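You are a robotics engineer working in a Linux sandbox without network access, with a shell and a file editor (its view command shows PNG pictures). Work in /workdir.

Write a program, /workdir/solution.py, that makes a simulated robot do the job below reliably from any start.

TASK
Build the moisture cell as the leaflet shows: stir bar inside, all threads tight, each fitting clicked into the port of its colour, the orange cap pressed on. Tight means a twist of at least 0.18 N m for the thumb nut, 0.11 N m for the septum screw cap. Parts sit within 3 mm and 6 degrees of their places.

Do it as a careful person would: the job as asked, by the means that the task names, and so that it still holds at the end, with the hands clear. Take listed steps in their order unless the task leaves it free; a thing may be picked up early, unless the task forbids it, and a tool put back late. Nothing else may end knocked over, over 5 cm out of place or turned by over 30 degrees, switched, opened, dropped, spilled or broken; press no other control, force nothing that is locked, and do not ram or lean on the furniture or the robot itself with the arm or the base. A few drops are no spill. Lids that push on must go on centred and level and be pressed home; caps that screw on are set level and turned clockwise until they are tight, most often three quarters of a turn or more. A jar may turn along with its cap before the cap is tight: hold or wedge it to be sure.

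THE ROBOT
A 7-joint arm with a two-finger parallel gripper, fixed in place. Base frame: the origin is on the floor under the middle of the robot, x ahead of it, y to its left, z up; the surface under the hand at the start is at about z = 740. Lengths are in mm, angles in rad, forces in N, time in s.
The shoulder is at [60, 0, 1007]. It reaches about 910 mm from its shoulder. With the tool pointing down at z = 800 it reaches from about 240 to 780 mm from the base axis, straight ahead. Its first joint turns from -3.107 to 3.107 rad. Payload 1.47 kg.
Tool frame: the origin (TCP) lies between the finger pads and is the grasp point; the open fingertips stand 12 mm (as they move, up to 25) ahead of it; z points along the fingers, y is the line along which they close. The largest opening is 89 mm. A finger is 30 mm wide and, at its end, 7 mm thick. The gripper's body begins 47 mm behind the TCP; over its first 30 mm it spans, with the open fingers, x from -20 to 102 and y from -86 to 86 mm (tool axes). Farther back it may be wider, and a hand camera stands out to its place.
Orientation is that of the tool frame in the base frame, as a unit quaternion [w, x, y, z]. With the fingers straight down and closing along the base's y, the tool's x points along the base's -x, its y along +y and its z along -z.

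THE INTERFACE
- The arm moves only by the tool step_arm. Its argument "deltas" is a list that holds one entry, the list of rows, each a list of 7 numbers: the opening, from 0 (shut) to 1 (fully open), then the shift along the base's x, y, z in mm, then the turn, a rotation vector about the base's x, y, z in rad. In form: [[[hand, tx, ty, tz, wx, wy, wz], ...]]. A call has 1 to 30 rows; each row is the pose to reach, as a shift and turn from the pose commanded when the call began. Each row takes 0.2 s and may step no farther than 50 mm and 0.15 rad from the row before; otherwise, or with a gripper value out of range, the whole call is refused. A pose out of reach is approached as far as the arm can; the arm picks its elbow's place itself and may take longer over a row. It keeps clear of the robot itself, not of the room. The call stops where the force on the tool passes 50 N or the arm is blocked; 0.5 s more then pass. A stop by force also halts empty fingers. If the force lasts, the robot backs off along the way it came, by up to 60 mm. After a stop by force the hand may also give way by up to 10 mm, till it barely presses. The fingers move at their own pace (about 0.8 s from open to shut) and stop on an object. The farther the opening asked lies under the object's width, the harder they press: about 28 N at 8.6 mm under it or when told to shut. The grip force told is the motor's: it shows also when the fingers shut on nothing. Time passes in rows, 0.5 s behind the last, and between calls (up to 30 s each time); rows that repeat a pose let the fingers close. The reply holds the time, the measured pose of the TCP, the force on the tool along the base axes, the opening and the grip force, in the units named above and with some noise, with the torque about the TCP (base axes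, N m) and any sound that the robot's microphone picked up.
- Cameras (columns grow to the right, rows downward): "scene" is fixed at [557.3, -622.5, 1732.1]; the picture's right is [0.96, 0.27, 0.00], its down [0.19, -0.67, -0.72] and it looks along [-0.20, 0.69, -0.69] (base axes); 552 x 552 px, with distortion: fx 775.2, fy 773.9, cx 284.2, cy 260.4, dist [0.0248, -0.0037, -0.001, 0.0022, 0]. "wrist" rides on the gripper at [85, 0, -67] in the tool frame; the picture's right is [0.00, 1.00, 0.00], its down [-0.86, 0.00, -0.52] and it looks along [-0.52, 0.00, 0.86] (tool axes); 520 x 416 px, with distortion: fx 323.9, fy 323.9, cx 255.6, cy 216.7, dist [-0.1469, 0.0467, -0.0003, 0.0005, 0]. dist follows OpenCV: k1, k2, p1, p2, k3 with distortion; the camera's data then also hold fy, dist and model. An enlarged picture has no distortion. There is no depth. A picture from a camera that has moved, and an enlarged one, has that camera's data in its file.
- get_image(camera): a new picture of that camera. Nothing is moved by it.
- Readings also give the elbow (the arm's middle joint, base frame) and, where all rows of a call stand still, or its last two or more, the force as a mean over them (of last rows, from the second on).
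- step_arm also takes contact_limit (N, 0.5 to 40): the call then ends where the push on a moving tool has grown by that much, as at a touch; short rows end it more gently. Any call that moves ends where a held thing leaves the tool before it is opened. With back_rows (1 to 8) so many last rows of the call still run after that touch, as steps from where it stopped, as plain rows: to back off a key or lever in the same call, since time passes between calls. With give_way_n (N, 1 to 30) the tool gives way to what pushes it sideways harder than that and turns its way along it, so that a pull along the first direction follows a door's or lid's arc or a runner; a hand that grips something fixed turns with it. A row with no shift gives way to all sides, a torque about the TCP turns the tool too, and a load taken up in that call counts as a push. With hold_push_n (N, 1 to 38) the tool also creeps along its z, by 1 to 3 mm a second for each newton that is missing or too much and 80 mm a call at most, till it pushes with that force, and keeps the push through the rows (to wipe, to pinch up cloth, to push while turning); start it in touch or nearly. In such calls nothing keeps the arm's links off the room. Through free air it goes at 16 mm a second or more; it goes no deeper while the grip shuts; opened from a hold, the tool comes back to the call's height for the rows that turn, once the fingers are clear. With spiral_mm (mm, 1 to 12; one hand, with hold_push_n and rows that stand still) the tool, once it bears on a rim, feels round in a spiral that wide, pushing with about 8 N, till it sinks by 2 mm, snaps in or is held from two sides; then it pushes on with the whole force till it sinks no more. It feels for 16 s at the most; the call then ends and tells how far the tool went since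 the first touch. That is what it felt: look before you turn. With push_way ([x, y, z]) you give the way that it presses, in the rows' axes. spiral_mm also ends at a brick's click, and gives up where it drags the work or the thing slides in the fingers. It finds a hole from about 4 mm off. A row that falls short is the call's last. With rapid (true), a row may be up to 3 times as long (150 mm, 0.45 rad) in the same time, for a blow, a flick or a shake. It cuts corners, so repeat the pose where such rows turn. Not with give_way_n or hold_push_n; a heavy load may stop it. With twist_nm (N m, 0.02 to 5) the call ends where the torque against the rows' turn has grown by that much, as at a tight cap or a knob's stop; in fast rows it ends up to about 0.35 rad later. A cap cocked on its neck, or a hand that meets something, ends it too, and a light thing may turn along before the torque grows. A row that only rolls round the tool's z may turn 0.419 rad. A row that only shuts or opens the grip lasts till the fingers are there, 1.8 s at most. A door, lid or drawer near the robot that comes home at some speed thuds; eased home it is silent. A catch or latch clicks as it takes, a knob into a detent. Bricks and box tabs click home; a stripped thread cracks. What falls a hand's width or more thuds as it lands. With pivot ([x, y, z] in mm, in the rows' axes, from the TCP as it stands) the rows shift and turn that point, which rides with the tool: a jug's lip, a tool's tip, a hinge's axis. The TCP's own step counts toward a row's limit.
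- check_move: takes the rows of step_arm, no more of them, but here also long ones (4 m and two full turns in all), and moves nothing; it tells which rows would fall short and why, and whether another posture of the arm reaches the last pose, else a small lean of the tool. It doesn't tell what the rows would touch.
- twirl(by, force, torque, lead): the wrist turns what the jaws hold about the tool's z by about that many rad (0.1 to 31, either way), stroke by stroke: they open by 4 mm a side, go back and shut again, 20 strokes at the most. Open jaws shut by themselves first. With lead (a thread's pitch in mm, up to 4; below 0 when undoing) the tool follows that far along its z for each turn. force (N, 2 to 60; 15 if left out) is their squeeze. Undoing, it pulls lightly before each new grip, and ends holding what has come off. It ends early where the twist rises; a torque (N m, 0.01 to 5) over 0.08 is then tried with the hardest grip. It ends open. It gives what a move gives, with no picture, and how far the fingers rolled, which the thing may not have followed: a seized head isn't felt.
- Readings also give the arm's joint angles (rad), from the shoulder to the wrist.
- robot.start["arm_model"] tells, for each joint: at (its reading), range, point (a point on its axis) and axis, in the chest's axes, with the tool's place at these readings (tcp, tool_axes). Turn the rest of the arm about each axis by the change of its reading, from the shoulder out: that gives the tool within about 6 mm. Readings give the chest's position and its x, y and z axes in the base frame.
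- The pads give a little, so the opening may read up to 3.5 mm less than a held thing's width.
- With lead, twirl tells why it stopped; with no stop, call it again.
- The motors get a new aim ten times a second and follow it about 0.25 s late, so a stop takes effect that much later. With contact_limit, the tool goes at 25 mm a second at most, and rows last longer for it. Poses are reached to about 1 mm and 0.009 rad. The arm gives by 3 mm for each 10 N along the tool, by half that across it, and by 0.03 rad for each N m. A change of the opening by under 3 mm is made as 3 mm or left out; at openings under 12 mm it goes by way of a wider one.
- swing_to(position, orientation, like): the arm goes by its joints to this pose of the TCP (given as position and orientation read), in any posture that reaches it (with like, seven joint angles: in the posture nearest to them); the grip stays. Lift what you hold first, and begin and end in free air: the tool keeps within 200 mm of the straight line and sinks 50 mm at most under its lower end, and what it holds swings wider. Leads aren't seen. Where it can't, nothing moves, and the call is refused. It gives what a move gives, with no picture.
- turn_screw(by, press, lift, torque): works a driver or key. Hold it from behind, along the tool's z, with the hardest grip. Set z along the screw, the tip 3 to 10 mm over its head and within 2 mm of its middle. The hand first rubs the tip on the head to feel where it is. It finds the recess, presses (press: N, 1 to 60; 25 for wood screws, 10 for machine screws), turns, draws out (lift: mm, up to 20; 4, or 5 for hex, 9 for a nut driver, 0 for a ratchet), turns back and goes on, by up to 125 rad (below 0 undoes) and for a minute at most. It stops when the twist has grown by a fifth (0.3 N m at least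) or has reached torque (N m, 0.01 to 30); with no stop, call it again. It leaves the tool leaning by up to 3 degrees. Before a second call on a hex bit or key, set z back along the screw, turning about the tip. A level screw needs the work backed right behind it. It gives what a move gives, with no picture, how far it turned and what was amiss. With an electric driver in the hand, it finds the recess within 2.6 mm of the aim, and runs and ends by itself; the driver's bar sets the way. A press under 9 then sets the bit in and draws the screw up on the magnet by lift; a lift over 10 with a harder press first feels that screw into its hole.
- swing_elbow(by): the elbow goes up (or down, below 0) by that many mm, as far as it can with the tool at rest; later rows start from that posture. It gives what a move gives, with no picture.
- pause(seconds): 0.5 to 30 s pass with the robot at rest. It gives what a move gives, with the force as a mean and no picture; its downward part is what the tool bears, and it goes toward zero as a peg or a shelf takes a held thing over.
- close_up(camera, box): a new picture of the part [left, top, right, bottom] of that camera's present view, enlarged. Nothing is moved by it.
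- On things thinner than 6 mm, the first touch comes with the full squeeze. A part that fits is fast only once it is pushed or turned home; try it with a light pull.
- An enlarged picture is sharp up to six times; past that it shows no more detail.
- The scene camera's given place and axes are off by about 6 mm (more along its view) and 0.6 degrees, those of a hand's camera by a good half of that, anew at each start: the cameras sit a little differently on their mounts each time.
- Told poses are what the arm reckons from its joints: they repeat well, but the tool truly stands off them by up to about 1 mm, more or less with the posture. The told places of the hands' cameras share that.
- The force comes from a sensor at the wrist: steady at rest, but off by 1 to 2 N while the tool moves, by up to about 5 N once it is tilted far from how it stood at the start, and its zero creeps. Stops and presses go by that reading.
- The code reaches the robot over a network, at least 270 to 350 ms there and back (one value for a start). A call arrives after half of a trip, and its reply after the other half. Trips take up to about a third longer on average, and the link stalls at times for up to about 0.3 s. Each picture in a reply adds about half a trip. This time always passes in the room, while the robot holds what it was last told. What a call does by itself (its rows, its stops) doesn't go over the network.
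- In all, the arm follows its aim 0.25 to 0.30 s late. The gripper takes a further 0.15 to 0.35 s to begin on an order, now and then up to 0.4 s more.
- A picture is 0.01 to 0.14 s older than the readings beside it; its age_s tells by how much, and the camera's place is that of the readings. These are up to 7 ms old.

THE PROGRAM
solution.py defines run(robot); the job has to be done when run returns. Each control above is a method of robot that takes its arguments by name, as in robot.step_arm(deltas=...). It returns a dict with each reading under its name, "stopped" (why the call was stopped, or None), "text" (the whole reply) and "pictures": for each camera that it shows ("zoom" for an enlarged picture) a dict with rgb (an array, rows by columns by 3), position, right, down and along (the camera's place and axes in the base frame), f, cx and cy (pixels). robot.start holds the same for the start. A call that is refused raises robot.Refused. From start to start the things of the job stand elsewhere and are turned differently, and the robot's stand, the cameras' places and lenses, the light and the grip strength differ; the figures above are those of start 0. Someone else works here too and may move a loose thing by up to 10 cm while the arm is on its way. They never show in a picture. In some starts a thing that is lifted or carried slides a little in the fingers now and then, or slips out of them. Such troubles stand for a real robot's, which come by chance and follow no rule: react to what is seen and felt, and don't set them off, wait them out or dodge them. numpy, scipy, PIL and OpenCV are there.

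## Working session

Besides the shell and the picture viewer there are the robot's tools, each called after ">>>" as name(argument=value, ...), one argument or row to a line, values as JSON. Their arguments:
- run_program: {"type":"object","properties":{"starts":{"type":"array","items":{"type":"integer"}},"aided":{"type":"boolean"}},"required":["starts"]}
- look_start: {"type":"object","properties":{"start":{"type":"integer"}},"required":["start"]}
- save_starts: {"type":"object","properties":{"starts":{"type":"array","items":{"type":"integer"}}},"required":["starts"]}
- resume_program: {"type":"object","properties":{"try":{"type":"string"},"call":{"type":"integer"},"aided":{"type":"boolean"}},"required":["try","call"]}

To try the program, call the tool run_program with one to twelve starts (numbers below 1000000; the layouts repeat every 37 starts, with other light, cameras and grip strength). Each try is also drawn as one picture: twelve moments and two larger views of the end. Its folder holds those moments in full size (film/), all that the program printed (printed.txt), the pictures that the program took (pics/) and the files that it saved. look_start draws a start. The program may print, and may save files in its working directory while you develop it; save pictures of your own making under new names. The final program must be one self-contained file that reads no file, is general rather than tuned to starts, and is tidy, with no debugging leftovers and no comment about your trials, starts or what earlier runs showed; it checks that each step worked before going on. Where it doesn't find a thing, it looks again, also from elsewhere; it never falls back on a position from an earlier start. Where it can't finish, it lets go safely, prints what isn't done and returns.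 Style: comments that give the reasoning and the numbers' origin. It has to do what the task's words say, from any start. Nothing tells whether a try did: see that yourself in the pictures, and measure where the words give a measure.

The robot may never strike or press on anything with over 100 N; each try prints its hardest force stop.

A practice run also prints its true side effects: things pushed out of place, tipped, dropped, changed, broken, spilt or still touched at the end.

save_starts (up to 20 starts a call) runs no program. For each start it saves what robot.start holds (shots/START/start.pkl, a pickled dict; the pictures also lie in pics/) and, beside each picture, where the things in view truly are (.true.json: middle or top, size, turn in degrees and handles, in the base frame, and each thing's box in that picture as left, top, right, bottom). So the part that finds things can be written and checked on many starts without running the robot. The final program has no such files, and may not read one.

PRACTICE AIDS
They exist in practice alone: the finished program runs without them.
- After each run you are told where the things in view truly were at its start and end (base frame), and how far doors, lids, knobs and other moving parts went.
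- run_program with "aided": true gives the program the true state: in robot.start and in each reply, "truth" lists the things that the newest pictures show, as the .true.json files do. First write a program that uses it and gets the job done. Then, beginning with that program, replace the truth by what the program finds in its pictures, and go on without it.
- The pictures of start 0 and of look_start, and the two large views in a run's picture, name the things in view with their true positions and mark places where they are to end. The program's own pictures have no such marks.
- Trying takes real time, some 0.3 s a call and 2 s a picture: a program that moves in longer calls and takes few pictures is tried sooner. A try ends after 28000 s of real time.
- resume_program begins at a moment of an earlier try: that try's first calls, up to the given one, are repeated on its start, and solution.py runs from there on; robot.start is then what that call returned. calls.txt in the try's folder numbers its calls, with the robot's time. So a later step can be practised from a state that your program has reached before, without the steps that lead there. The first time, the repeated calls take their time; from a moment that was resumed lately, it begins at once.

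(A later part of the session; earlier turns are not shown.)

>>> run_program(
  starts=[315,320,336,339],
)

```text
start 315: the program ran to its end; ended at 1456 s after 620 calls; force stops 0; side effects: none; picture: runs/045_start315/film.png
truly, at the start (base frame, mm): glass cell middle [353.0, 487.0, 776.0], turned -41.0 degrees; cell stir bar middle [292.0, 536.0, 744.0], turned -104.0 degrees; seal ring middle [201.0, 621.0, 746.0], turned 9.0 degrees; cell lid middle [369.0, 231.0, 754.0], turned 66.0 degrees; septum middle [516.0, 437.0, 748.0], turned -5.0 degrees; sieve cartridge middle [635.0, 412.0, 769.0], turned 9.0 degrees; thumb nut middle [501.0, 532.0, 748.0], turned 75.0 degrees; thumb nut middle [287.0, 337.0, 748.0], turned -133.0 degrees; septum screw cap middle [139.0, 528.0, 750.0], turned 169.0 degrees; platinum electrode middle [667.0, 289.0, 798.0], turned -57.0 degrees; dosing tip middle [721.0, 205.0, 795.0], turned -57.0 degrees; drain tube middle [694.0, 247.0, 795.0], turned -57.0 degrees; port stopper middle [761.0, 48.0, 748.0], turned -145.0 degrees; drying tube middle [619.0, 199.0, 750.0], turned -130.0 degrees; drying tube cap middle [689.0, -2.0, 753.0], turned 102.0 degrees; sieve stand middle [490.0, 80.0, 753.0], turned -45.0 degrees
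truly, at the end (base frame, mm): glass cell middle [480.0, 338.0, 811.0], turned 147.0 degrees; cell stir bar middle [474.0, 348.0, 783.0], turned 51.0 degrees; cell lid middle [479.0, 338.0, 864.0], turned -45.0 degrees; sieve cartridge middle [499.0, 358.0, 901.0], turned -127.0 degrees; thumb nut middle [448.0, 397.0, 868.0], turned 79.0 degrees; thumb nut middle [539.0, 307.0, 868.0], turned 177.0 degrees; septum screw cap middle [479.0, 338.0, 880.0], turned -29.0 degrees; platinum electrode middle [667.0, 289.0, 798.0], turned -57.0 degrees; dosing tip middle [721.0, 205.0, 795.0], turned -57.0 degrees; drain tube middle [694.0, 247.0, 795.0], turned -57.0 degrees; port stopper middle [761.0, 48.0, 748.0], turned -145.0 degrees; drying tube middle [499.0, 358.0, 885.0], turned 90.0 degrees; drying tube cap middle [951.0, 391.0, 754.0], turned -127.0 degrees; septum stand middle [235.0, 462.0, 747.0], turned -45.0 degrees
Trying again: the arm stopped on its way (the held thing left the tool; the commanded pose is now the measured one).
Trying again: the orange cap was not found.
Trying again: the orange cap was not found.
Trying again: the orange cap was not found.
Trying again: the orange cap was not found.
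Trying again: the orange cap was not found.
Stopped: the orange cap was not found. Not done: orange cap, dosing tip, electrode, port stopper, drain tube.

start 320: the program ran to its end; ended at 1171 s after 461 calls; force stops 0; side effects: none; picture: runs/045_start320/film.png
truly, at the start (base frame, mm): glass cell middle [619.0, 315.0, 776.0], turned 74.0 degrees; cell stir bar middle [403.0, 257.0, 744.0], turned 2.0 degrees; seal ring middle [508.0, 506.0, 746.0], turned 38.0 degrees; cell lid middle [372.0, 79.0, 754.0], turned -99.0 degrees; septum middle [659.0, 232.0, 748.0], turned -105.0 degrees; sieve cartridge middle [625.0, 83.0, 769.0], turned -167.0 degrees; thumb nut middle [598.0, 155.0, 748.0], turned -144.0 degrees; thumb nut middle [325.0, 273.0, 748.0], turned 95.0 degrees; septum screw cap middle [363.0, 387.0, 750.0], turned 163.0 degrees; platinum electrode middle [612.0, -174.0, 798.0], turned -98.0 degrees; dosing tip middle [598.0, -273.0, 795.0], turned -98.0 degrees; drain tube middle [605.0, -223.0, 795.0], turned -98.0 degrees; port stopper middle [368.0, -244.0, 748.0], turned 102.0 degrees; drying tube middle [317.0, -39.0, 750.0], turned 36.0 degrees; drying tube cap middle [555.0, -78.0, 753.0], turned 30.0 degrees; sieve stand middle [353.0, -140.0, 753.0], turned -90.0 degrees
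truly, at the end (base frame, mm): glass cell middle [529.0, 50.0, 811.0], turned 49.0 degrees; cell stir bar middle [530.0, 57.0, 783.0], turned -176.0 degrees; seal ring middle [529.0, 50.0, 844.0], turned -104.0 degrees; cell lid middle [528.0, 50.0, 864.0], turned -90.0 degrees; septum middle [528.0, 50.0, 879.0], turned -116.0 degrees; thumb nut middle [548.0, -14.0, 868.0], turned -10.0 degrees; thumb nut middle [548.0, 114.0, 868.0], turned 58.0 degrees; septum screw cap middle [528.0, 50.0, 880.0], turned 117.0 degrees; platinum electrode middle [537.0, 76.0, 862.0], turned -92.0 degrees; dosing tip middle [537.0, 23.0, 859.0], turned 105.0 degrees; drain tube middle [505.0, 66.0, 859.0], turned 7.0 degrees; port stopper middle [506.0, 33.0, 877.0], turned -119.0 degrees; drying tube middle [556.0, 50.0, 885.0], turned -90.0 degrees; drying tube cap middle [556.0, 50.0, 922.0], turned 129.0 degrees; sieve stand middle [353.0, -140.0, 753.0], turned -90.0 degrees; septum stand middle [443.0, 310.0, 747.0], turned -90.0 degrees
The moisture cell is built.

start 336: the program ran to its end; ended at 1131 s after 452 calls; force stops 0; side effects: none; picture: runs/045_start336/film.png
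truly, at the start (base frame, mm): glass cell middle [367.0, 584.0, 776.0], turned 74.0 degrees; cell stir bar middle [117.0, 608.0, 744.0], turned -8.0 degrees; seal ring middle [295.0, 695.0, 746.0], turned -58.0 degrees; cell lid middle [348.0, 309.0, 754.0], turned -37.0 degrees; septum middle [136.0, 535.0, 748.0], turned 105.0 degrees; sieve cartridge middle [607.0, 84.0, 769.0], turned -128.0 degrees; thumb nut middle [230.0, 418.0, 748.0], turned 23.0 degrees; thumb nut middle [180.0, 780.0, 748.0], turned -96.0 degrees; septum screw cap middle [108.0, 460.0, 750.0], turned -111.0 degrees; platinum electrode middle [644.0, 334.0, 798.0], turned -55.0 degrees; dosing tip middle [701.0, 251.0, 795.0], turned -55.0 degrees; drain tube middle [673.0, 293.0, 795.0], turned -55.0 degrees; port stopper middle [445.0, 198.0, 748.0], turned 146.0 degrees; drying tube middle [506.0, 247.0, 750.0], turned 16.0 degrees; drying tube cap middle [743.0, 131.0, 753.0], turned 14.0 degrees; sieve stand middle [490.0, 151.0, 753.0], turned -45.0 degrees
truly, at the end (base frame, mm): glass cell middle [480.0, 409.0, 811.0], turned 48.0 degrees; cell stir bar middle [465.0, 405.0, 783.0], turned -141.0 degrees; cell lid middle [479.0, 410.0, 864.0], turned -45.0 degrees; septum middle [479.0, 410.0, 879.0], turned 77.0 degrees; thumb nut middle [539.0, 378.0, 868.0], turned -10.0 degrees; thumb nut middle [448.0, 468.0, 868.0], turned -151.0 degrees; septum screw cap middle [479.0, 410.0, 880.0], turned -150.0 degrees; platinum electrode middle [466.0, 435.0, 862.0], turned 103.0 degrees; dosing tip middle [504.0, 397.0, 859.0], turned 7.0 degrees; drain tube middle [451.0, 405.0, 859.0], turned -176.0 degrees; port stopper middle [475.0, 382.0, 877.0], turned -79.0 degrees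; drying tube middle [499.0, 430.0, 885.0], turned 120.0 degrees; drying tube cap middle [499.0, 430.0, 922.0], turned 147.0 degrees; electrode holder stand middle [672.0, 292.0, 772.0], turned -55.0 degrees; septum stand middle [235.0, 532.0, 747.0], turned -45.0 degrees; sieve stand middle [490.0, 151.0, 753.0], turned -45.0 degrees
The moisture cell is built.

start 339: the program ran to its end; ended at 1246 s after 500 calls; force stops 0; side effects: none; picture: runs/045_start339/film.png
truly, at the start (base frame, mm): glass cell middle [380.0, 608.0, 776.0], turned 32.0 degrees; cell stir bar middle [166.0, 687.0, 744.0], turned -110.0 degrees; seal ring middle [62.0, 629.0, 746.0], turned 151.0 degrees; cell lid middle [308.0, 383.0, 754.0], turned -64.0 degrees; septum middle [234.0, 783.0, 748.0], turned 146.0 degrees; sieve cartridge middle [587.0, 106.0, 769.0], turned -149.0 degrees; thumb nut middle [323.0, 721.0, 748.0], turned -18.0 degrees; thumb nut middle [248.0, 717.0, 748.0], turned -163.0 degrees; septum screw cap middle [311.0, 537.0, 750.0], turned 103.0 degrees; platinum electrode middle [609.0, 297.0, 798.0], turned -41.0 degrees; dosing tip middle [684.0, 231.0, 795.0], turned -41.0 degrees; drain tube middle [647.0, 264.0, 795.0], turned -41.0 degrees; port stopper middle [658.0, 372.0, 748.0], turned 108.0 degrees; drying tube middle [379.0, 281.0, 750.0], turned 44.0 degrees; drying tube cap middle [425.0, 280.0, 753.0], turned 9.0 degrees; septum stand middle [200.0, 568.0, 747.0], turned -45.0 degrees
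truly, at the end (base frame, mm): glass cell middle [444.0, 444.0, 811.0], turned 90.0 degrees; seal ring middle [444.0, 444.0, 844.0], turned 114.0 degrees; cell lid middle [445.0, 445.0, 864.0], turned -45.0 degrees; thumb nut middle [503.0, 413.0, 868.0], turned -53.0 degrees; thumb nut middle [413.0, 503.0, 868.0], turned 177.0 degrees; septum screw cap middle [445.0, 445.0, 880.0], turned 65.0 degrees; platinum electrode middle [432.0, 470.0, 862.0], turned -35.0 degrees; dosing tip middle [470.0, 432.0, 859.0], turned 148.0 degrees; drain tube middle [417.0, 440.0, 859.0], turned 54.0 degrees; port stopper middle [440.0, 417.0, 877.0], turned -76.0 degrees; drying tube middle [464.0, 465.0, 885.0], turned 135.0 degrees; drying tube cap middle [464.0, 465.0, 922.0], turned 31.0 degrees; moisture cell leaflet middle [653.0, 596.0, 873.0], turned -40.0 degrees; sieve stand middle [455.0, 186.0, 753.0], turned -45.0 degrees; septum stand middle [200.0, 568.0, 747.0], turned -45.0 degrees; electrode holder stand middle [646.0, 264.0, 772.0], turned -41.0 degrees
Trying again: the hand stopped on its way up (stopped in row 3: the held thing left the tool; the commanded pose is now the measured one).
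The moisture cell is built.
```

```bash
cd /workdir/runs/045_start315; grep -n "DONE\|TROUBLE" log.txt | cut -c1-200; L=$(grep -n "DONE sieve" log.txt | cut -d: -f1); sed -n "$L,$((L+75))p" log.txt | cut -c1-230
```

```text
77:# DONE glass cell
115:# DONE stir bar
157:# DONE seal ring
186:# DONE lid
222:# DONE thumb nut
259:# DONE thumb nut
293:# DONE septum
325:# DONE septum screw cap
376:# DONE drying tube
412:# DONE sieve cartridge
425:# TROUBLE the arm stopped on its way (the held thing left the tool; the commanded pose is now the measured one)
487:# TROUBLE the orange cap was not found
548:# TROUBLE the orange cap was not found
609:# TROUBLE the orange cap was not found
671:# TROUBLE the orange cap was not found
732:# TROUBLE the orange cap was not found
# DONE sieve cartridge
# plan orange cap (np.float64(0.7368421052631579), np.float64(3.1678019977515255e-11), np.float64(7.62954507222974e-11), array([ 0.,  0., -1.]), array([0. , 0. , 5.8]))
278 step_arm (2, array([0.46, 0.  , 0.  , 0.  , 0.  , 0.  , 0.  ]), {}) t 887.5 p [497.2, 355.3, 989.6] F [-0.21, -0.27, 0.35] T [0.06, -0.03, -0.02] w 40.8 0.1 4.2s
279 swing_to {} t 889.5 p [688.5, -2.3, 829.9] F [-0.1, -0.1, 0.4] T [0.03, 0.0, -0.02] w 40.8 0.1 q [-0.002, 0.681, -0.002, 1.477, 0.0, 0.988, -0.745] dq 0.01 4.0s
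280 close_up None
# inspect orange cap [0.18 1.27 0.  ] 0.75 0.72
281 step_arm (2, array([  0.46,   0.19,   1.4 , -30.45,   0.  ,  -0.  ,   0.  ]), {}) t 891.3 p [688.3, -0.3, 799.0] F [-0.1, -0.3, 0.7] T [0.06, -0.01, -0.02] w 40.8 0.0 2.8s
282 step_arm (6, array([  0.46,  -0.  ,  -0.  , -29.55,   0.  ,   0.  ,   0.  ]), {'contact_limit': 4.0}) t 893.4 p [688.5, -0.5, 768.9] F [-0.2, 0.0, 0.4] T [0.02, -0.01, -0.02] w 40.8 0.1 3.8s
283 step_arm (2, array([0.19, 0.  , 0.  , 0.  , 0.  , 0.  , 0.  ]), {}) t 895.0 p [688.5, -0.5, 769.1] F [-0.13, -0.12, 0.47] T [0.04, 0.0, -0.01] w 27.1 27.4 4.1s
284 close_up None
# in hand [0.1  0.01 0.12] [-0.    0.02  0.  ] 0.93
285 step_arm (1, array([ 0.19,  0.  ,  0.  , 30.  ,  0.  ,  0.  ,  0.  ]), {}) t 897.0 p [689.0, -0.9, 799.2] F [-0.2, -0.3, 0.4] T [0.07, -0.02, -0.03] w 27.1 27.0 4.9s
286 swing_to {} t 899.0 p [688.7, 32.5, 819.7] F [0.1, 1.7, 1.7] T [-0.13, -0.01, -0.04] w 16.8 0.0 q [0.061, 0.693, -0.014, 1.489, 0.016, 0.956, -0.559] dq 2.55 stopped: the held thing left the tool; the commanded pose is now the
# TROUBLE the arm stopped on its way (the held thing left the tool; the commanded pose is now the measured one)
287 step_arm (2, array([0.19, 0.  , 0.  , 0.  , 0.  , 0.  , 0.  ]), {}) t 900.2 p [687.9, 30.2, 818.4] F [-0.22, -0.09, 0.17] T [0.05, -0.02, -0.02] w 16.8 0.1 2.6s
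288 step_arm (3, array([ 0.19,  0.  ,  0.  , 70.44,  0.  ,  0.  ,  0.  ]), {}) t 901.6 p [687.6, 30.1, 888.5] F [-0.2, 0.0, 0.1] T [0.01, -0.03, -0.03] w 16.8 0.1 3.3s
289 step_arm (2, array([1., 0., 0., 0., 0., 0., 0.]), {}) t 903.6 p [687.9, 30.2, 888.3] F [-0.23, -0.03, 0.27] T [0.03, -0.03, -0.02] w 88.8 0.1 4.4s
290 swing_to {} t 905.5 p [647.1, 26.1, 1012.8] F [0.0, -0.4, 0.4] T [0.07, 0.05, 0.0] w 88.8 0.0 q [0.136, 0.037, -0.093, 2.086, 0.012, 0.48, -0.01] dq 0.09 3.4s
291 get_image None
# find orange cap 0.15
292 step_arm (2, array([1., 0., 0., 0., 0., 0., 0.]), {}) t 907.5 p [647.6, 26.6, 1012.9] F [-0.06, -0.28, 0.33] T [0.06, 0.03, 0.01] w 88.8 0.0 2.9s
293 swing_to {} t 909.6 p [718.0, 28.7, 913.8] F [-0.2, -0.2, 0.3] T [0.04, -0.03, -0.02] w 88.8 0.1 q [0.049, 0.618, -0.003, 1.358, -0.003, 1.065, 0.044] dq 0.00 4.0s
294 close_up None
295 swing_to {} t 913.0 p [689.7, 60.0, 912.9] F [0.0, -0.1, 0.1] T [0.03, 0.02, -0.02] w 88.8 0.0 q [0.04, 0.6, 0.03, 1.368, 0.091, 1.168, -1.545] dq 0.03 5.2s
296 close_up None
297 swing_to {} t 917.0 p [675.7, 38.6, 912.4] F [-0.1, -0.1, 0.2] T [0.02, -0.01, -0.02] w 88.8 0.1 q [0.068, 0.585, -0.023, 1.382, 0.044, 1.216, 0.552] dq 0.04 6.4s
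298 swing_to {} t 920.4 p [661.3, 16.9, 913.2] F [-0.2, -0.1, 0.2] T [0.03, -0.02, -0.02] w 88.8 0.1 q [0.065, 0.567, -0.028, 1.398, -0.033, 1.264, 2.67] dq 0.03 6.6s
299 close_up None
# fallen orange cap 0.0 (array([745.3 ,  39.74, 771.62]), array([-0.74, -0.45,  0.49]))
300 step_arm (2, array([1., 0., 0., 0., 0., 0., 0.]), {}) t 924.9 p [661.4, 17.1, 913.3] F [-0.14, -0.15, 0.18] T [0.05, -0.01, -0.03] w 88.8 0.0 7.1s
301 swing_to {} t 928.2 p [663.2, -13.3, 994.0] F [0.0, -0.1, 0.7] T [0.01, 0.01, -0.04] w 88.8 0.0 q [-0.091, 0.368, -0.009, 1.518, 0.241, 1.173, 0.724] dq 0.00 6.1s
302 swing_to {} t 931.4 p [656.9, -53.0, 1083.1] F [-0.2, 0.1, 0.4] T [-0.01, 0.02, -0.04] w 88.8 0.1 q [-0.319, 0.175, 0.086, 1.637, 0.504, 1.084, -1.206] dq 0.09 5.6s
303 get_image None
304 step_arm (2, array([1., 0., 0., 0., 0., 0., 0.]), {}) t 933.1 p [656.9, -53.0, 1083.3] F [-0.13, 0.04, 0.33] T [0.0, 0.03, -0.04] w 88.8 0.1 2.4s
305 swing_to {} t 935.1 p [515.4, 88.9, 1083.6] F [-0.1, 0.2, 0.3] T [-0.02, 0.01, -0.05] w 88.8 0.1 q [0.066, -0.361, -0.01, 2.234, 0.45, 0.901, -0.944] dq 0.01 3.8s
306 get_image None
307 step_arm (2, array([1., 0., 0., 0., 0., 0., 0.]), {}) t 936.8 p [515.3, 89.0, 1083.7] F [-0.11, 0.16, 0.32] T [0.0, 0.01, -0.04] w 88.8 0.0 2.6s
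308 swing_to {} t 938.8 p [420.3, 276.7, 1084.7] F [-0.2, 0.0, 0.4] T [0.01, 0.0, -0.03] w 88.8 0.1 q [0.646, -0.353, -0.012, 2.171, 0.058, 0.977, -0.176] dq 0.01 3.7s
309 get_image None
310 step_arm (2, array([1., 0., 0., 0., 0., 0., 0.]), {}) t 940.5 p [420.4, 276.5, 1084.7] F [-0.15, -0.12, 0.37] T [0.02, 0.01, -0.03] w 88.8 0.1 2.6s
311 swing_to {} t 942.5 p [232.5, 371.0, 1083.8] F [0.0, -0.2, 0.2] T [0.03, 0.02, -0.02] w 88.8 0.1 q [1.19, -0.611, 0.035, 2.447, -0.274, 0.829, 0.576] dq 0.04 3.7s
312 get_image None
313 step_arm (2, array([1., 0., 0., 0., 0., 0., 0.]), {}) t 944.1 p [232.7, 372.0, 1083.1] F [-0.17, -0.03, 0.32] T [0.01, 0.01, -0.04] w 88.8 0.0 2.7s
314 swing_to {} t 945.9 p [91.1, 513.5, 1083.2] F [-0.4, -0.1, 0.1] T [0.01, -0.03, -0.06] w 88.8 0.1 q [1.587, -0.155, 0.068, 2.028, -0.487, 0.962, 1.091] dq 0.07 3.3s
315 get_image None
# find orange cap 0.15
316 step_arm (2, array([1., 0., 0., 0., 0., 0., 0.]), {}) t 948.8 p [91.1, 512.8, 1083.5] F [-0.37, -0.13, 0.19] T [0.02, -0.02, -0.05] w 88.8 0.1 4.6s
317 swing_to {} t 951.4 p [314.7, 609.8, 1082.8] F [0.0, -0.1, 0.0] T [0.03, 0.0, -0.04] w 88.8 0.1 q [1.145, 0.234, 0.016, 1.628, 0.087, 0.745, -0.173] dq 0.02 4.5s
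318 get_image None
319 step_arm (2, array([1., 0., 0., 0., 0., 0., 0.]), {}) t 953.0 p [314.2, 609.8, 1082.8] F [-0.21, 0.02, 0.21] T [-0.01, -0.03, -0.06] w 88.8 0.1 2.4s
320 swing_to {} t 954.9 p [470.1, 453.9, 1083.1] F [-0.2, 0.2, 0.1] T [-0.02, -0.01, -0.06] w 88.8 0.2 q [0.824, 0.101, -0.065, 1.775, 0.368, 0.817, -0.714] dq 0.07 3.1s
321 get_image None
322 step_arm (2, array([1., 0., 0., 0., 0., 0., 0.]), {}) t 956.6 p [470.0, 454.0, 1083.0] F [-0.19, 0.22, 0.09] T [-0.02, -0.02, -0.07] w 88.8 0.1 2.4s
323 swing_to {} t 958.3 p [625.7, 297.9, 1083.4] F [-0.2, 0.0, -0.2] T [0.01, -0.03, -0.07] w 88.8 0.1 q [0.354, 0.295, -0.005, 1.482, 0.492, 1.077, -1.107] dq 0.01 3.1s
324 get_image None
325 step_arm (2, array([1., 0., 0., 0., 0., 0., 0.]), {}) t 960.0 p [625.2, 298.0, 1083.1] F [-0.18, 0.12, 0.21] T [-0.02, 0.0, -0.05] w 88.8 0.0 2.5s
326 swing_to {} t 962.0 p [765.6, 89.9, 1072.5] F [-0.3, -0.2, -0.2] T [0.03, -0.03, -0.07] w 88.8 0.0 q [-0.091, 0.791, 0.016, 0.778, 0.679, 1.438, -1.414] dq 0.02 3.9s
327 get_image None
# find orange cap 0.15
328 step_arm (2, array([1., 0., 0., 0., 0., 0., 0.]), {}) t 965.4 p [765.5, 90.2, 1072.5] F [-0.17, 0.17, 0.06] T [0.01, -0.01, -0.06] w 88.8 0.1 5.7s
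329 swing_to {} t 968.1 p [735.4, 35.2, 1083.4] F [-0.2, -0.5, 0.3] T [0.09, 0.01, 0.02] w 88.8 0.0 q [0.054, 0.288, -0.009, 1.552, 0.037, 0.761, -0.056] dq 0.01 4.9s
330 get_image None
331 step_arm (2, array([1., 0., 0., 0., 0., 0., 0.]), {}) t 969.8 p [735.7, 35.3, 1083.5] F [-0.18, -0.44, 0.24] T [0.08, -0.01, 0.01] w 88.8 0.1 2.5s
332 swing_to {} t 971.5 p [586.8, 183.8, 1082.9] F [-0.2, -0.3, 0.1] T [0.07, 0.0, 0.01] w 88.8 0.0 q [0.276, -0.106, 0.098, 2.028, -0.22, 0.709, 0.422] dq 0.10 3.4s
333 get_image None
334 step_arm (2, array([1., 0., 0., 0., 0., 0., 0.]), {}) t 973.2 p [587.7, 184.0, 1083.4] F [-0.21, -0.31, 0.15] T [0.06, 0.0, 0.0] w 88.8 0.1 2.6s
335 swing_to {} t 975.1 p [438.7, 332.9, 1083.2] F [-0.4, -0.4, 0.0] T [0.06, -0.04, 0.01] w 88.8 0.0 q [0.806, -0.215, 0.042, 2.096, -0.456, 0.908, 0.986] dq 0.05 3.4s
336 get_image None
337 step_arm (2, array([1., 0., 0., 0., 0., 0., 0.]), {}) t 976.8 p [438.9, 332.6, 1083.1] F [-0.35, -0.3, 0.26] T [0.06, -0.02, -0.01] w 88.8 0.0 2.4s
338 swing_to {} t 979.4 p [291.4, 481.0, 1083.4] F [-0.2, -0.4, 0.5] T [0.07, 0.04, 0.0] w 88.8 0.0 q [1.244, 0.01, 0.075, 1.813, -0.555, 1.18, 1.415] dq 0.08 4.7s
339 get_image None
340 step_arm (2, array([1., 0., 0., 0., 0., 0., 0.]), {}) t 981.9 p [290.1, 481.4, 1083.5] F [-0.25, -0.28, 0.5] T [0.07, 0.03, 0.0] w 88.8 0.1 3.9s
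341 swing_to {} t 983.9 p [141.7, 629.7, 1083.9] F [-0.2, -0.4, 0.6] T [0.08, 0.03, 0.01] w 88.8 0.0 q [1.623, 0.56, 0.03, 1.038, -0.559, 1.545, 1.58] dq 0.03 4.6s
342 get_image None
# find orange cap 0.15
# TROUBLE the orange cap was not found
```

View /workdir/runs/045_start315/film.png

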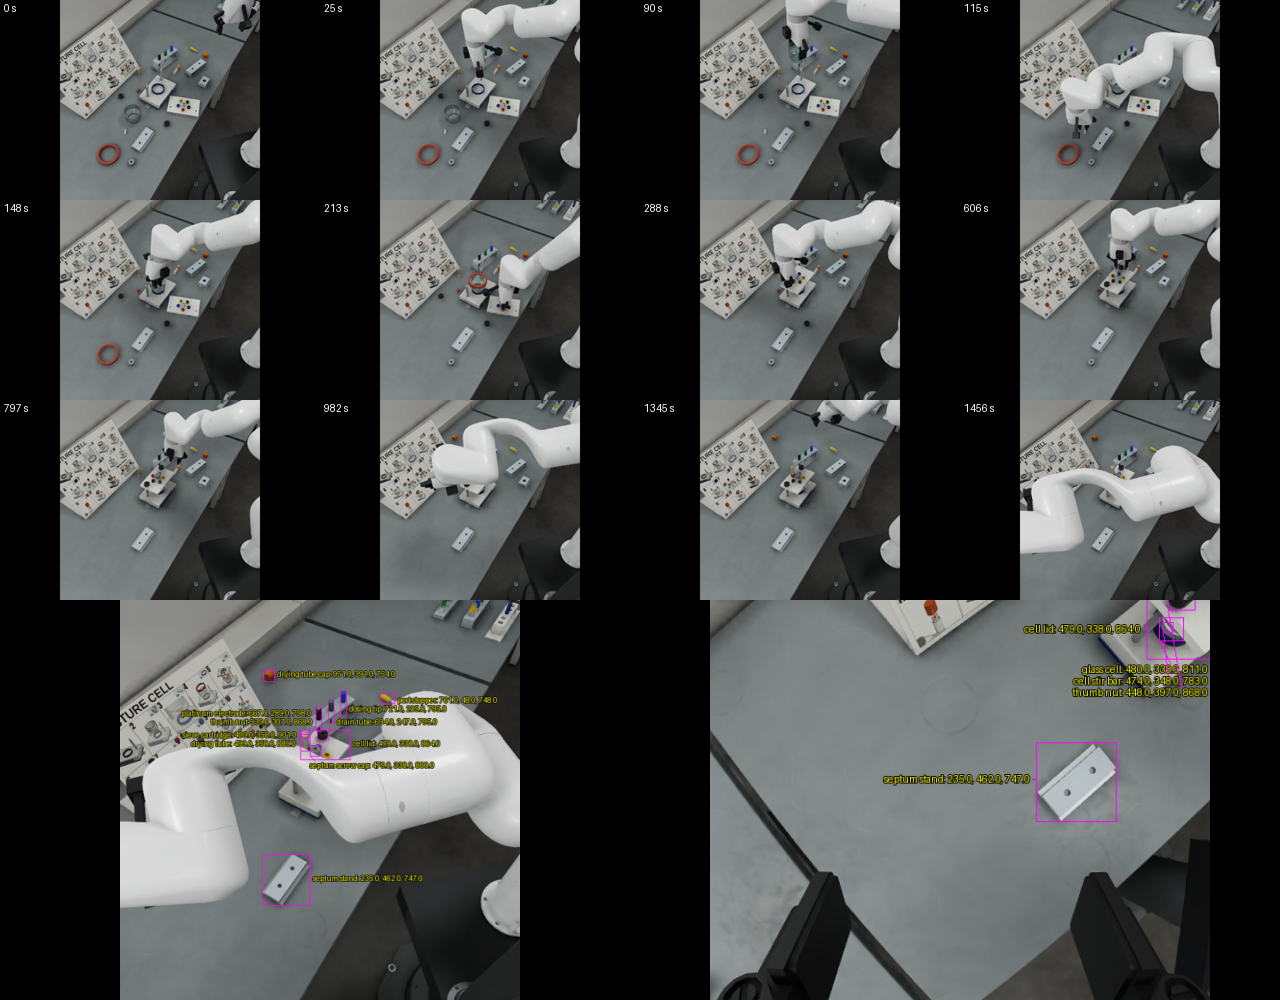

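```bash
cd /workdir/runs/045_start339; L=$(grep -n "TROUBLE" log.txt | head -1 | cut -d: -f1); sed -n "$((L-16)),$((L+50))p" log.txt | cut -c1-215
```

```text
# on cell port stopper [0.02 0.08 0.36] [0.53 0.53 0.38 0.3  0.27]
=== STATE 14 call 447
# DONE port stopper
# plan drain tube (np.float64(2.0), np.float64(8.1608857687861e-10), np.float64(0.5467325256756241), array([ 0.,  0., -1.]), array([ 0.,  0., 77.]))
448 step_arm (2, array([0.34, 0.  , 0.  , 0.  , 0.  , 0.  , 0.  ]), {}) t 1153.1 p [440.5, 414.9, 957.7] F [0.95, -0.55, -0.21] T [0.09, 0.13, 0.02] w 30.1 0.2 14.3s
449 step_arm (1, array([ 0.34,  0.  ,  0.  , 30.  ,  0.  ,  0.  ,  0.  ]), {}) t 1154.6 p [440.5, 415.2, 988.4] F [0.9, -0.4, -0.3] T [0.07, 0.11, 0.02] w 30.1 0.1 3.1s
450 swing_to {} t 1156.4 p [655.2, 264.1, 907.2] F [0.7, -0.6, -0.8] T [0.1, 0.09, 0.03] w 30.1 0.0 q [0.431, 0.606, -0.002, 1.395, -0.042, 1.054, 0.449] dq 0.01 3.6s
451 close_up None
# inspect drain tube [-0.9  0.2  0. ] 0.82 0.58
452 swing_to {} t 1159.0 p [647.9, 263.6, 913.2] F [1.0, -0.7, 0.1] T [0.12, 0.13, 0.02] w 30.1 0.0 q [0.428, 0.658, -0.009, 1.267, 0.007, 1.218, 1.272] dq 0.01 4.4s
453 step_arm (1, array([  0.34,  -1.44,   0.23, -29.57,  -0.  ,  -0.  ,   0.  ]), {}) t 1160.7 p [645.9, 263.8, 884.4] F [0.9, -0.6, -0.2] T [0.1, 0.12, 0.02] w 30.1 0.0 3.4s
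454 step_arm (7, array([  0.34,  -0.  ,  -0.  , -30.77,   0.  ,   0.  ,   0.  ]), {'contact_limit': 4.0}) t 1163.0 p [646.3, 263.6, 853.7] F [0.9, -0.5, -0.2] T [0.08, 0.12, 0.02] w 30.1 0.0 4.2s
455 step_arm (2, array([0., 0., 0., 0., 0., 0., 0.]), {}) t 1165.5 p [646.5, 263.7, 854.0] F [0.91, -0.57, 0.09] T [0.07, 0.18, 0.02] w 16.1 28.3 6.9s
456 close_up None
# in hand [-0.26 -0.26  0.2 ] [ 0.  0. -0.] 0.65
457 step_arm (3, array([ 0.,  0.,  0., 90.,  0.,  0.,  0.]), {}) t 1168.1 p [645.9, 263.7, 942.3] F [0.9, -0.6, -0.2] T [0.1, 0.11, 0.02] w 0.0 22.8 stopped in row 3: the held thing left the tool; the commanded pose
# TROUBLE the hand stopped on its way up (stopped in row 3: the held thing left the tool; the commanded pose is now the measured one)
458 step_arm (2, array([0., 0., 0., 0., 0., 0., 0.]), {}) t 1169.3 p [645.9, 263.7, 942.3] F [0.98, -0.46, -0.21] T [0.1, 0.15, 0.02] w 0.0 22.7 2.3s
459 step_arm (2, array([1., 0., 0., 0., 0., 0., 0.]), {}) t 1171.3 p [645.9, 263.7, 942.3] F [0.97, -0.48, -0.22] T [0.09, 0.14, 0.01] w 88.9 0.1 4.0s
460 swing_to {} t 1173.9 p [609.2, 248.9, 1007.4] F [0.8, 0.3, 0.5] T [-0.04, 0.11, 0.02] w 88.9 0.0 q [0.38, 0.091, 0.047, 2.033, -0.012, 0.478, 0.009] dq 0.05 4.6s
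461 get_image None
# find drain tube 0.87
462 step_arm (2, array([1., 0., 0., 0., 0., 0., 0.]), {}) t 1176.1 p [609.4, 249.0, 1007.5] F [0.91, 0.4, 0.46] T [-0.07, 0.16, 0.02] w 88.9 0.1 3.6s
463 swing_to {} t 1178.2 p [669.4, 265.5, 894.7] F [1.2, -0.2, -0.3] T [0.05, 0.15, 0.04] w 88.9 0.0 q [0.44, 0.667, -0.024, 1.33, -0.026, 1.052, 0.433] dq 0.02 4.8s
464 close_up None
465 swing_to {} t 1181.6 p [644.8, 286.5, 894.6] F [1.0, -0.5, 0.3] T [0.09, 0.12, 0.04] w 88.9 0.0 q [0.44, 0.658, -0.021, 1.333, 0.12, 1.112, -1.197] dq 0.02 6.1s
466 close_up None
467 swing_to {} t 1184.9 p [623.7, 262.4, 895.4] F [0.9, -0.8, 0.1] T [0.13, 0.11, 0.01] w 88.9 0.2 q [0.396, 0.661, 0.037, 1.299, 0.021, 1.269, -2.724] dq 0.01 5.9s
468 close_up None
# fallen drain tube 0.64 (array([646.42, 263.86, 794.64]), array([0., 0., 1.]))
# plan drain tube (np.float64(2.0), np.float64(8.13279198129399e-10), np.float64(0.5467325256756241), array([ 0.,  0., -1.]), array([ 0.,  0., 77.]))
469 step_arm (2, array([0.34, 0.  , 0.  , 0.  , 0.  , 0.  , 0.  ]), {}) t 1198.8 p [623.8, 262.5, 895.5] F [0.98, -0.87, -0.15] T [0.13, 0.11, 0.01] w 30.1 0.0 23.9s
470 swing_to {} t 1203.7 p [654.2, 265.9, 907.5] F [1.0, -0.7, 0.0] T [0.11, 0.13, 0.03] w 30.1 0.1 q [0.438, 0.6, -0.005, 1.401, -0.049, 1.047, 0.459] dq 0.00 8.1s
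471 close_up None
# inspect drain tube [-0.04  0.22  0.  ] 0.83 0.59
472 swing_to {} t 1206.2 p [646.1, 263.8, 913.7] F [0.9, -0.7, 0.0] T [0.11, 0.12, 0.02] w 30.1 0.0 q [0.44, 0.649, -0.024, 1.281, 0.017, 1.211, 1.206] dq 0.02 4.1s
473 step_arm (2, array([  0.34,   0.28,   0.27, -30.07,  -0.  ,  -0.  ,  -0.  ]), {}) t 1207.4 p [646.5, 263.7, 883.3] F [1.0, -0.4, 0.2] T [0.08, 0.13, 0.02] w 30.1 0.0 2.2s
474 step_arm (6, array([  0.34,  -0.  ,  -0.  , -29.67,   0.  ,   0.  ,   0.  ]), {'contact_limit': 4.0}) t 1209.4 p [646.8, 263.8, 853.5] F [1.1, -0.5, 0.0] T [0.1, 0.14, 0.02] w 30.1 0.0 3.3s
475 step_arm (2, array([0., 0., 0., 0., 0., 0., 0.]), {}) t 1211.2 p [646.9, 263.9, 853.8] F [0.91, -0.52, 0.05] T [0.12, 0.11, 0.02] w 16.1 27.8 3.9s
476 close_up None
# in hand [0.22 0.14 0.14] [-0.  0.  0.] 0.75
477 step_arm (3, array([ 0.,  0.,  0., 90.,  0.,  0.,  0.]), {}) t 1213.8 p [646.8, 264.4, 944.1] F [0.9, -0.6, 0.0] T [0.1, 0.12, 0.02] w 16.1 27.9 6.8s
478 swing_to {} t 1216.3 p [417.0, 440.0, 1085.1] F [1.1, -0.7, 0.1] T [0.11, 0.15, 0.02] w 16.1 27.8 q [0.869, 0.335, 0.026, 1.271, -0.007, 1.536, 0.105] dq 0.03 8.3s
479 swing_to {} t 1217.5 p [416.7, 439.9, 1014.6] F [1.1, -0.6, -0.3] T [0.1, 0.14, 0.01] w 16.1 27.1 q [0.86, 0.311, 0.033, 1.508, -0.009, 1.325, 0.106] dq 0.03 4.5s
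480 step_arm (1, array([  0.  ,   0.44,   0.19, -29.8 ,  -0.  ,  -0.  ,   0.  ]), {}) t 1218.7 p [417.5, 439.9, 984.8] F [1.1, -0.4, -0.1] T [0.07, 0.15, 0.01] w 15.7 27.6 3.7s
481 close_up None
# in hand [0.14 0.29 0.58] [-0. -0.  0.] 0.62
# sight lid [0.42 0.98 0.08] 0.82
482 step_arm (3, array([  0.  ,  -0.15,   1.1 , -11.41,   0.  ,   0.  ,   0.  ]), {'contact_limit': 7}) t 1221.3 p [417.3, 441.7, 973.5] F [1.1, -0.5, 0.2] T [0.1, 0.15, 0.02] w 15.7 27.8 6.3s
483 step_arm (1, array([ 0.  ,  0.02, -0.54, -0.06,  0.  ,  0.  ,  0.  ]), {}) t 1222.4 p [417.5, 441.2, 973.4] F [0.8, -0.6, 0.0] T [0.1, 0.11, 0.02] w 15.7 27.5 3.4s
484 step_arm (1, array([ 0.  , -0.05, -0.19, -0.  ,  0.  ,  0.  ,  0.  ]), {}) t 1223.4 p [417.5, 441.2, 973.4] F [1.1, -0.8, -0.2] T [0.12, 0.15, 0.02] w 15.7 28.2 3.2s
485 step_arm (8, array([  0.,  -0.,  -0., -36.,   0.,   0.,   0.]), {'contact_limit': 4.0}) t 1225.8 p [417.3, 440.8, 937.6] F [0.9, -0.5, -0.1] T [0.1, 0.12, 0.02] w 15.7 27.3 7.9s
486 step_arm (1, array([ 0.  ,  0.05,  0.2 , -0.21, -0.  , -0.  ,  0.  ]), {'contact_limit': 7}) t 1226.8 p [417.3, 440.8, 937.3] F [0.8, -0.5, -0.2] T [0.09, 0.09, 0.01] w 15.7 27.9 3.4s
487 step_arm (9, array([  0.  ,  -0.  ,  -0.  , -20.91,   0.  ,   0.  ,   0.  ]), {'contact_limit': 4.0}) t 1229.5 p [417.4, 440.9, 919.9] F [0.8, -0.9, 0.6] T [0.13, 0.1, 0.01] w 15.7 27.6 stopped in row 9: the for
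# touch 1.51 [ 0.   -0.4   0.8   0.04  0.01  0.  ]
488 step_arm (2, array([ 0.  , -0.84, -1.39, -5.43, -0.  ,  0.01, -0.  ]), {}) t 1230.7 p [417.1, 440.8, 919.8] F [0.3, -1.0, 6.3] T [0.12, 0.13, 0.02] w 15.7 28.6 9.1s
489 step_arm (2, array([ 0.  , -1.19, -1.32, -5.58, -0.01,  0.01,  0.  ]), {}) t 1232.0 p [417.3, 440.8, 919.7] F [1.9, -0.5, 13.4] T [0.11, 0.08, 0.02] w 15.7 27.6 8.9s
490 step_arm (2, array([ 0.  , -0.15, -1.47, -5.18, -0.  ,  0.  , -0.  ]), {}) t 1233.2 p [417.3, 440.7, 919.6] F [0.4, 0.0, 19.9] T [0.13, 0.15, 0.02] w 15.7 27.4 9.1s
491 step_arm (2, array([ 0.  , -1.4 , -0.72, -5.27, -0.  ,  0.01,  0.  ]), {}) t 1234.4 p [417.5, 440.7, 918.7] F [-0.2, -2.0, 25.6] T [0.11, 0.15, 0.01] w 15.7 28.0 heard: snap 9.1s
# pushed 2.81 [-1.   -1.5  25.8   0.02  0.06  0.  ] True
492 step_arm (6, array([ 0.  ,  3.78,  4.46, 22.66,  0.02, -0.02, -0.  ]), {}) t 1236.4 p [417.4, 440.6, 918.7] F [2.2, 0.8, -4.0] T [0.2, 0.08, 0.02] w 15.7 28.1 15.5s
493 step_arm (2, array([0.25, 0.  , 0.  , 0.  , 0.  , 0.  , 0.  ]), {}) t 1238.4 p [417.4, 440.7, 918.9] F [0.72, -0.73, -0.26] T [0.12, 0.14, 0.02] w 22.8 0.0 13.7s
494 step_arm (5, array([ 0.25,  0.  ,  0.  , 12.  ,  0.  ,  0.  ,  0.  ]), {}) t 1240.3 p [417.3, 440.4, 933.0] F [1.2, -0.9, -0.1] T [0.15, 0.16, 0.02] w 22.8 0.0 7.5s
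495 step_arm (2, array([ 0.25,  0.  ,  0.  , 45.  ,  0.  ,  0.  ,  0.  ]), {}) t 1241.5 p [417.4, 440.6, 977.4] F [0.9, -0.6, -0.5] T [0.11, 0.12, 0.02] w 22.8 0.0 2.5s
496 close_up None
# sight lid [0.44 0.86 0.02] 0.83
# on cell drain tube [-0.05  0.04  0.56] [0.3  0.31 0.21 0.13 0.07]
```

```bash
cd /workdir/runs/045_start320; L=$(grep -n "DONE glass" log.txt | head -1 | cut -d: -f1); sed -n "$L,$((L+32))p" log.txt | cut -c1-215; echo; cd ..; for s in 315 320 336 339; do echo $s; grep -h "on cell sieve\|on cell orange" 045_start$s/log.txt; done; grep -h "# find" 045_start336/log.txt | head -24
```

```text
# DONE glass cell
# plan stir bar (np.float64(5.2933537053858775), np.float64(2.3060464435592483), np.float64(0.04795322290721514), array([-0.92,  0.  ,  0.38]), array([ 3.,  0., 16.]))
65 step_arm (2, array([0.17, 0.  , 0.  , 0.  , 0.  , 0.  , 0.  ]), {}) t 148.1 p [526.9, 50.7, 891.8] F [0.2, -0.21, -0.24] T [0.05, 0.01, 0.0] w 14.9 0.1 9.3s
66 step_arm (1, array([ 0.17,  0.  ,  0.  , 15.  ,  0.  ,  0.  ,  0.  ]), {}) t 149.2 p [527.4, 49.7, 906.4] F [0.1, -0.2, -0.3] T [0.04, 0.01, 0.01] w 14.9 0.1 2.0s
67 swing_to {} t 150.9 p [403.1, 240.2, 897.1] F [-0.9, 0.1, 0.1] T [-0.01, -0.15, -0.03] w 14.9 0.1 q [0.44, -0.159, 0.037, 2.489, 0.559, 0.73, 1.571] dq 0.04 3.4s
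68 swing_to {} t 152.2 p [403.5, 239.6, 827.4] F [-0.9, 0.1, -0.1] T [0.0, -0.13, -0.04] w 14.9 0.2 q [0.463, 0.014, 0.044, 2.525, 0.724, 0.55, 1.393] dq 0.05 2.6s
69 close_up None
# flipped stir bar 0.82 0.45 (0.8071979880332947, 0.45372578501701355)
# inspect stir bar [-0.63 -1.31  0.  ] 0.82 0.45
70 step_arm (1, array([  0.17,  -1.49,  10.7 , -27.77,   0.  ,  -0.  ,  -0.03]), {}) t 153.9 p [401.9, 250.6, 799.6] F [-1.4, 0.3, -0.1] T [-0.01, -0.21, -0.07] w 14.9 0.0 2.0s
71 step_arm (6, array([  0.17,  -0.  ,  -0.  , -29.97,   0.  ,   0.  ,   0.  ]), {'contact_limit': 4.0}) t 157.3 p [401.7, 250.1, 770.6] F [-1.3, -0.4, 0.8] T [0.0, -0.15, -0.03] w 14.9 0.1 stopped in row 6: the for
72 step_arm (2, array([0., 0., 0., 0., 0., 0., 0.]), {}) t 158.9 p [401.9, 250.3, 770.6] F [-0.89, 0.13, 0.05] T [0.02, -0.15, -0.03] w 7.3 27.5 2.8s
73 close_up None
# in hand [-0.97 -0.43  1.51] [-0.  -0.1 -0. ] 0.64
74 step_arm (2, array([ 0.,  0.,  0., 45.,  0.,  0.,  0.]), {}) t 161.1 p [401.9, 250.7, 815.3] F [-1.1, 0.0, -0.1] T [0.01, -0.17, -0.06] w 7.3 27.6 4.0s
75 swing_to {} t 165.3 p [526.6, 55.4, 977.3] F [1.4, -0.6, -0.5] T [0.06, 0.18, -0.07] w 7.3 27.7 q [0.209, 0.072, 0.086, 1.946, -0.398, 1.269, -1.131] dq 0.09 9.9s
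76 swing_to {} t 166.5 p [526.8, 55.8, 907.1] F [1.3, -0.7, -0.6] T [0.08, 0.17, -0.04] w 7.3 28.2 q [0.206, 0.148, 0.08, 2.054, -0.438, 1.098, -1.056] dq 0.08 2.7s
77 step_arm (1, array([  0. ,   0.3,   0.3, -14.5,  -0. ,  -0. ,  -0. ]), {}) t 167.5 p [527.4, 56.4, 892.9] F [1.1, -0.5, -0.5] T [0.03, 0.14, -0.06] w 7.3 27.4 2.8s
78 close_up None
# in hand [-0.53 -0.35 -0.41] [ 0.   -0.01  0.  ] 0.61
# sight glass cell [ 0.92 -0.51  0.03] 0.47
79 step_arm (3, array([  0.  ,   0.97,  -0.48, -12.95,  -0.  ,  -0.  ,  -0.  ]), {'contact_limit': 7}) t 169.8 p [528.0, 55.7, 879.6] F [1.2, -0.7, -0.3] T [0.08, 0.16, -0.05] w 7.3 27.4 5.1s
80 step_arm (1, array([0.  , 0.19, 0.1 , 0.17, 0.  , 0.  , 0.  ]), {}) t 170.9 p [528.0, 55.8, 879.8] F [1.2, -0.7, -0.4] T [0.09, 0.14, -0.05] w 7.3 27.7 2.0s
81 step_arm (11, array([  0.  ,  -0.  ,  -0.  , -52.86,   0.  ,   0.  ,   0.  ]), {'contact_limit': 4.0}) t 174.7 p [529.0, 56.6, 827.9] F [1.4, -0.7, -0.4] T [0.07, 0.17, -0.06] w 7.3 27.9 8.6s
82 step_arm (2, array([0.2, 0. , 0. , 0. , 0. , 0. , 0. ]), {}) t 176.4 p [528.9, 56.5, 827.9] F [1.08, -0.79, -0.02] T [0.08, 0.13, -0.06] w 18.1 0.1 5.2s
83 step_arm (5, array([ 0.2,  0. ,  0. , 12. ,  0. ,  0. ,  0. ]), {}) t 178.2 p [528.4, 56.0, 839.9] F [1.1, -0.7, -0.5] T [0.07, 0.14, -0.05] w 18.1 0.0 3.9s
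84 step_arm (2, array([ 0.2,  0. ,  0. , 60. ,  0. ,  0. ,  0. ]), {}) t 180.2 p [528.7, 56.3, 898.8] F [1.3, -0.6, -0.5] T [0.06, 0.17, -0.06] w 18.1 0.2 3.8s
85 step_arm (1, array([ 0.2,  0. ,  0. , 15. ,  0. ,  0. ,  0. ]), {}) t 181.3 p [528.6, 56.1, 913.8] F [1.3, -0.6, -0.6] T [0.05, 0.16, -0.07] w 18.1 0.0 1.7s
86 swing_to {} t 183.5 p [526.6, 11.5, 931.2] F [-1.6, 0.4, 0.0] T [-0.03, -0.22, -0.11] w 18.1 0.1 q [-0.115, 0.11, -0.096, 2.065, 0.586, 1.168, -2.075] dq 0.10 3.4s
87 close_up None
# bar [1.56 8.34 0.  ] 0.85 0.52
=== STATE 02 call 87
# DONE stir bar

315
# on cell sieve cartridge [ 0.04 -0.04  0.45] [0.6  0.21 0.19 0.07 0.02]
320
# on cell sieve cartridge [0.04 0.01 1.7 ] [0.72 0.72 0.26 0.19 0.1 ]
# on cell orange cap [-0.01 -0.    0.15] [0.65 0.53 0.21 0.17 0.05]
336
# on cell sieve cartridge [ 0.   -0.02  0.66] [0.6  0.6  0.23 0.17 0.09]
# on cell orange cap [ 0.02 -0.07 -0.17] [0.56 0.56 0.54 0.27 0.2 ]
339
# on cell sieve cartridge [0.02 0.06 0.71] [0.69 0.69 0.24 0.19 0.08]
# on cell orange cap [ 0.02  0.09 -0.54] [0.63 0.63 0.23 0.24 0.15]
# find lid 0.44
# find seal ring 0.8
# find drain tube 0.34
# find dosing tip 0.43
# find electrode 0.47
# find port stopper 0.48
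# find drying tube 0.45
# find orange cap 0.73
# find sieve cartridge 0.44
# find septum 0.72
# find rack 0.59
# find stopper stand 0.54
# find septum stand 0.48
# find sieve stand 0.45
# find glass cell 0.43
# find thumb nut 0.74
# find thumb nut 0.64
# find septum screw cap 0.7
# find stir bar 0.43
```

```bash
cd /workdir/dev; python final.py /workdir/solution.py; cp /workdir/solution.py /tmp/solution_046.py; rm -rf /tmp/src_046; cp -r /workdir/src /tmp/src_046; diff /tmp/solution_043.py /workdir/solution.py; python -c "import ast;ast.parse(open('/workdir/solution.py').read())"; grep -n "note(\|open(\|environ\|pickle" /workdir/solution.py
```

```text
unused [('run', 2584)]
unused local edges {'eye'}
False 2591 lines; long: []
245a246,248
> # In bright light a channel clips at 255. Its true value may then be this high; red is the strongest in all
> # the colours that clip.
> UNCLIPPED = np.array([1.55, 1.37, 1.4])
346a350
>         """Two readings of the picture: as it is, and with its clipped channels made up for."""
348,349c352,355
<             ratio = self.shrunk((self.rgb / self.bench_colour).astype(np.float32), shrink)
<             hsv = cv2.cvtColor(cv2.GaussianBlur(ratio, (0, 0), 0.6), cv2.COLOR_RGB2HSV)
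---
>             plain = self.rgb / self.bench_colour
>             ratios = [self.shrunk(ratio.astype(np.float32), shrink)
>                       for ratio in (plain, np.maximum(plain, UNCLIPPED * (self.rgb > 248)))]
>             hsv = np.array([cv2.cvtColor(cv2.GaussianBlur(ratio, (0, 0), 0.6), cv2.COLOR_RGB2HSV) for ratio in ratios])
359c365
<             self.maps[colour, shrink] = np.clip(1 - outside, 0, 1).prod(-1).astype(np.float32)
---
>             self.maps[colour, shrink] = np.clip(1 - outside, 0, 1).prod(-1).max(0).astype(np.float32)
1278c1284
<             _, saturation, brightness = np.moveaxis(view.hsv(1)[v, u], -1, 0)
---
>             _, saturation, brightness = np.moveaxis(view.hsv(1)[0, v, u], -1, 0)
1864a1871,1872
>             if point is not None:
>                 self.lost[thing] = point
1939c1947,1948
<         found, _ = search(view, solids, None, [host.pose], 2.0, 0.3)
---
>         reach = 3.0 if host.kind is TUBE else 2.0  # the tube may also lean in its port
>         found, _ = search(view, solids, None, [host.pose], reach, 0.3)
1942c1951
<         return drift if share > 0.45 and norm(drift) < 2.5 else np.zeros(3)
---
>         return drift if share > 0.45 and norm(drift) < reach + 0.5 else np.zeros(3)
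```

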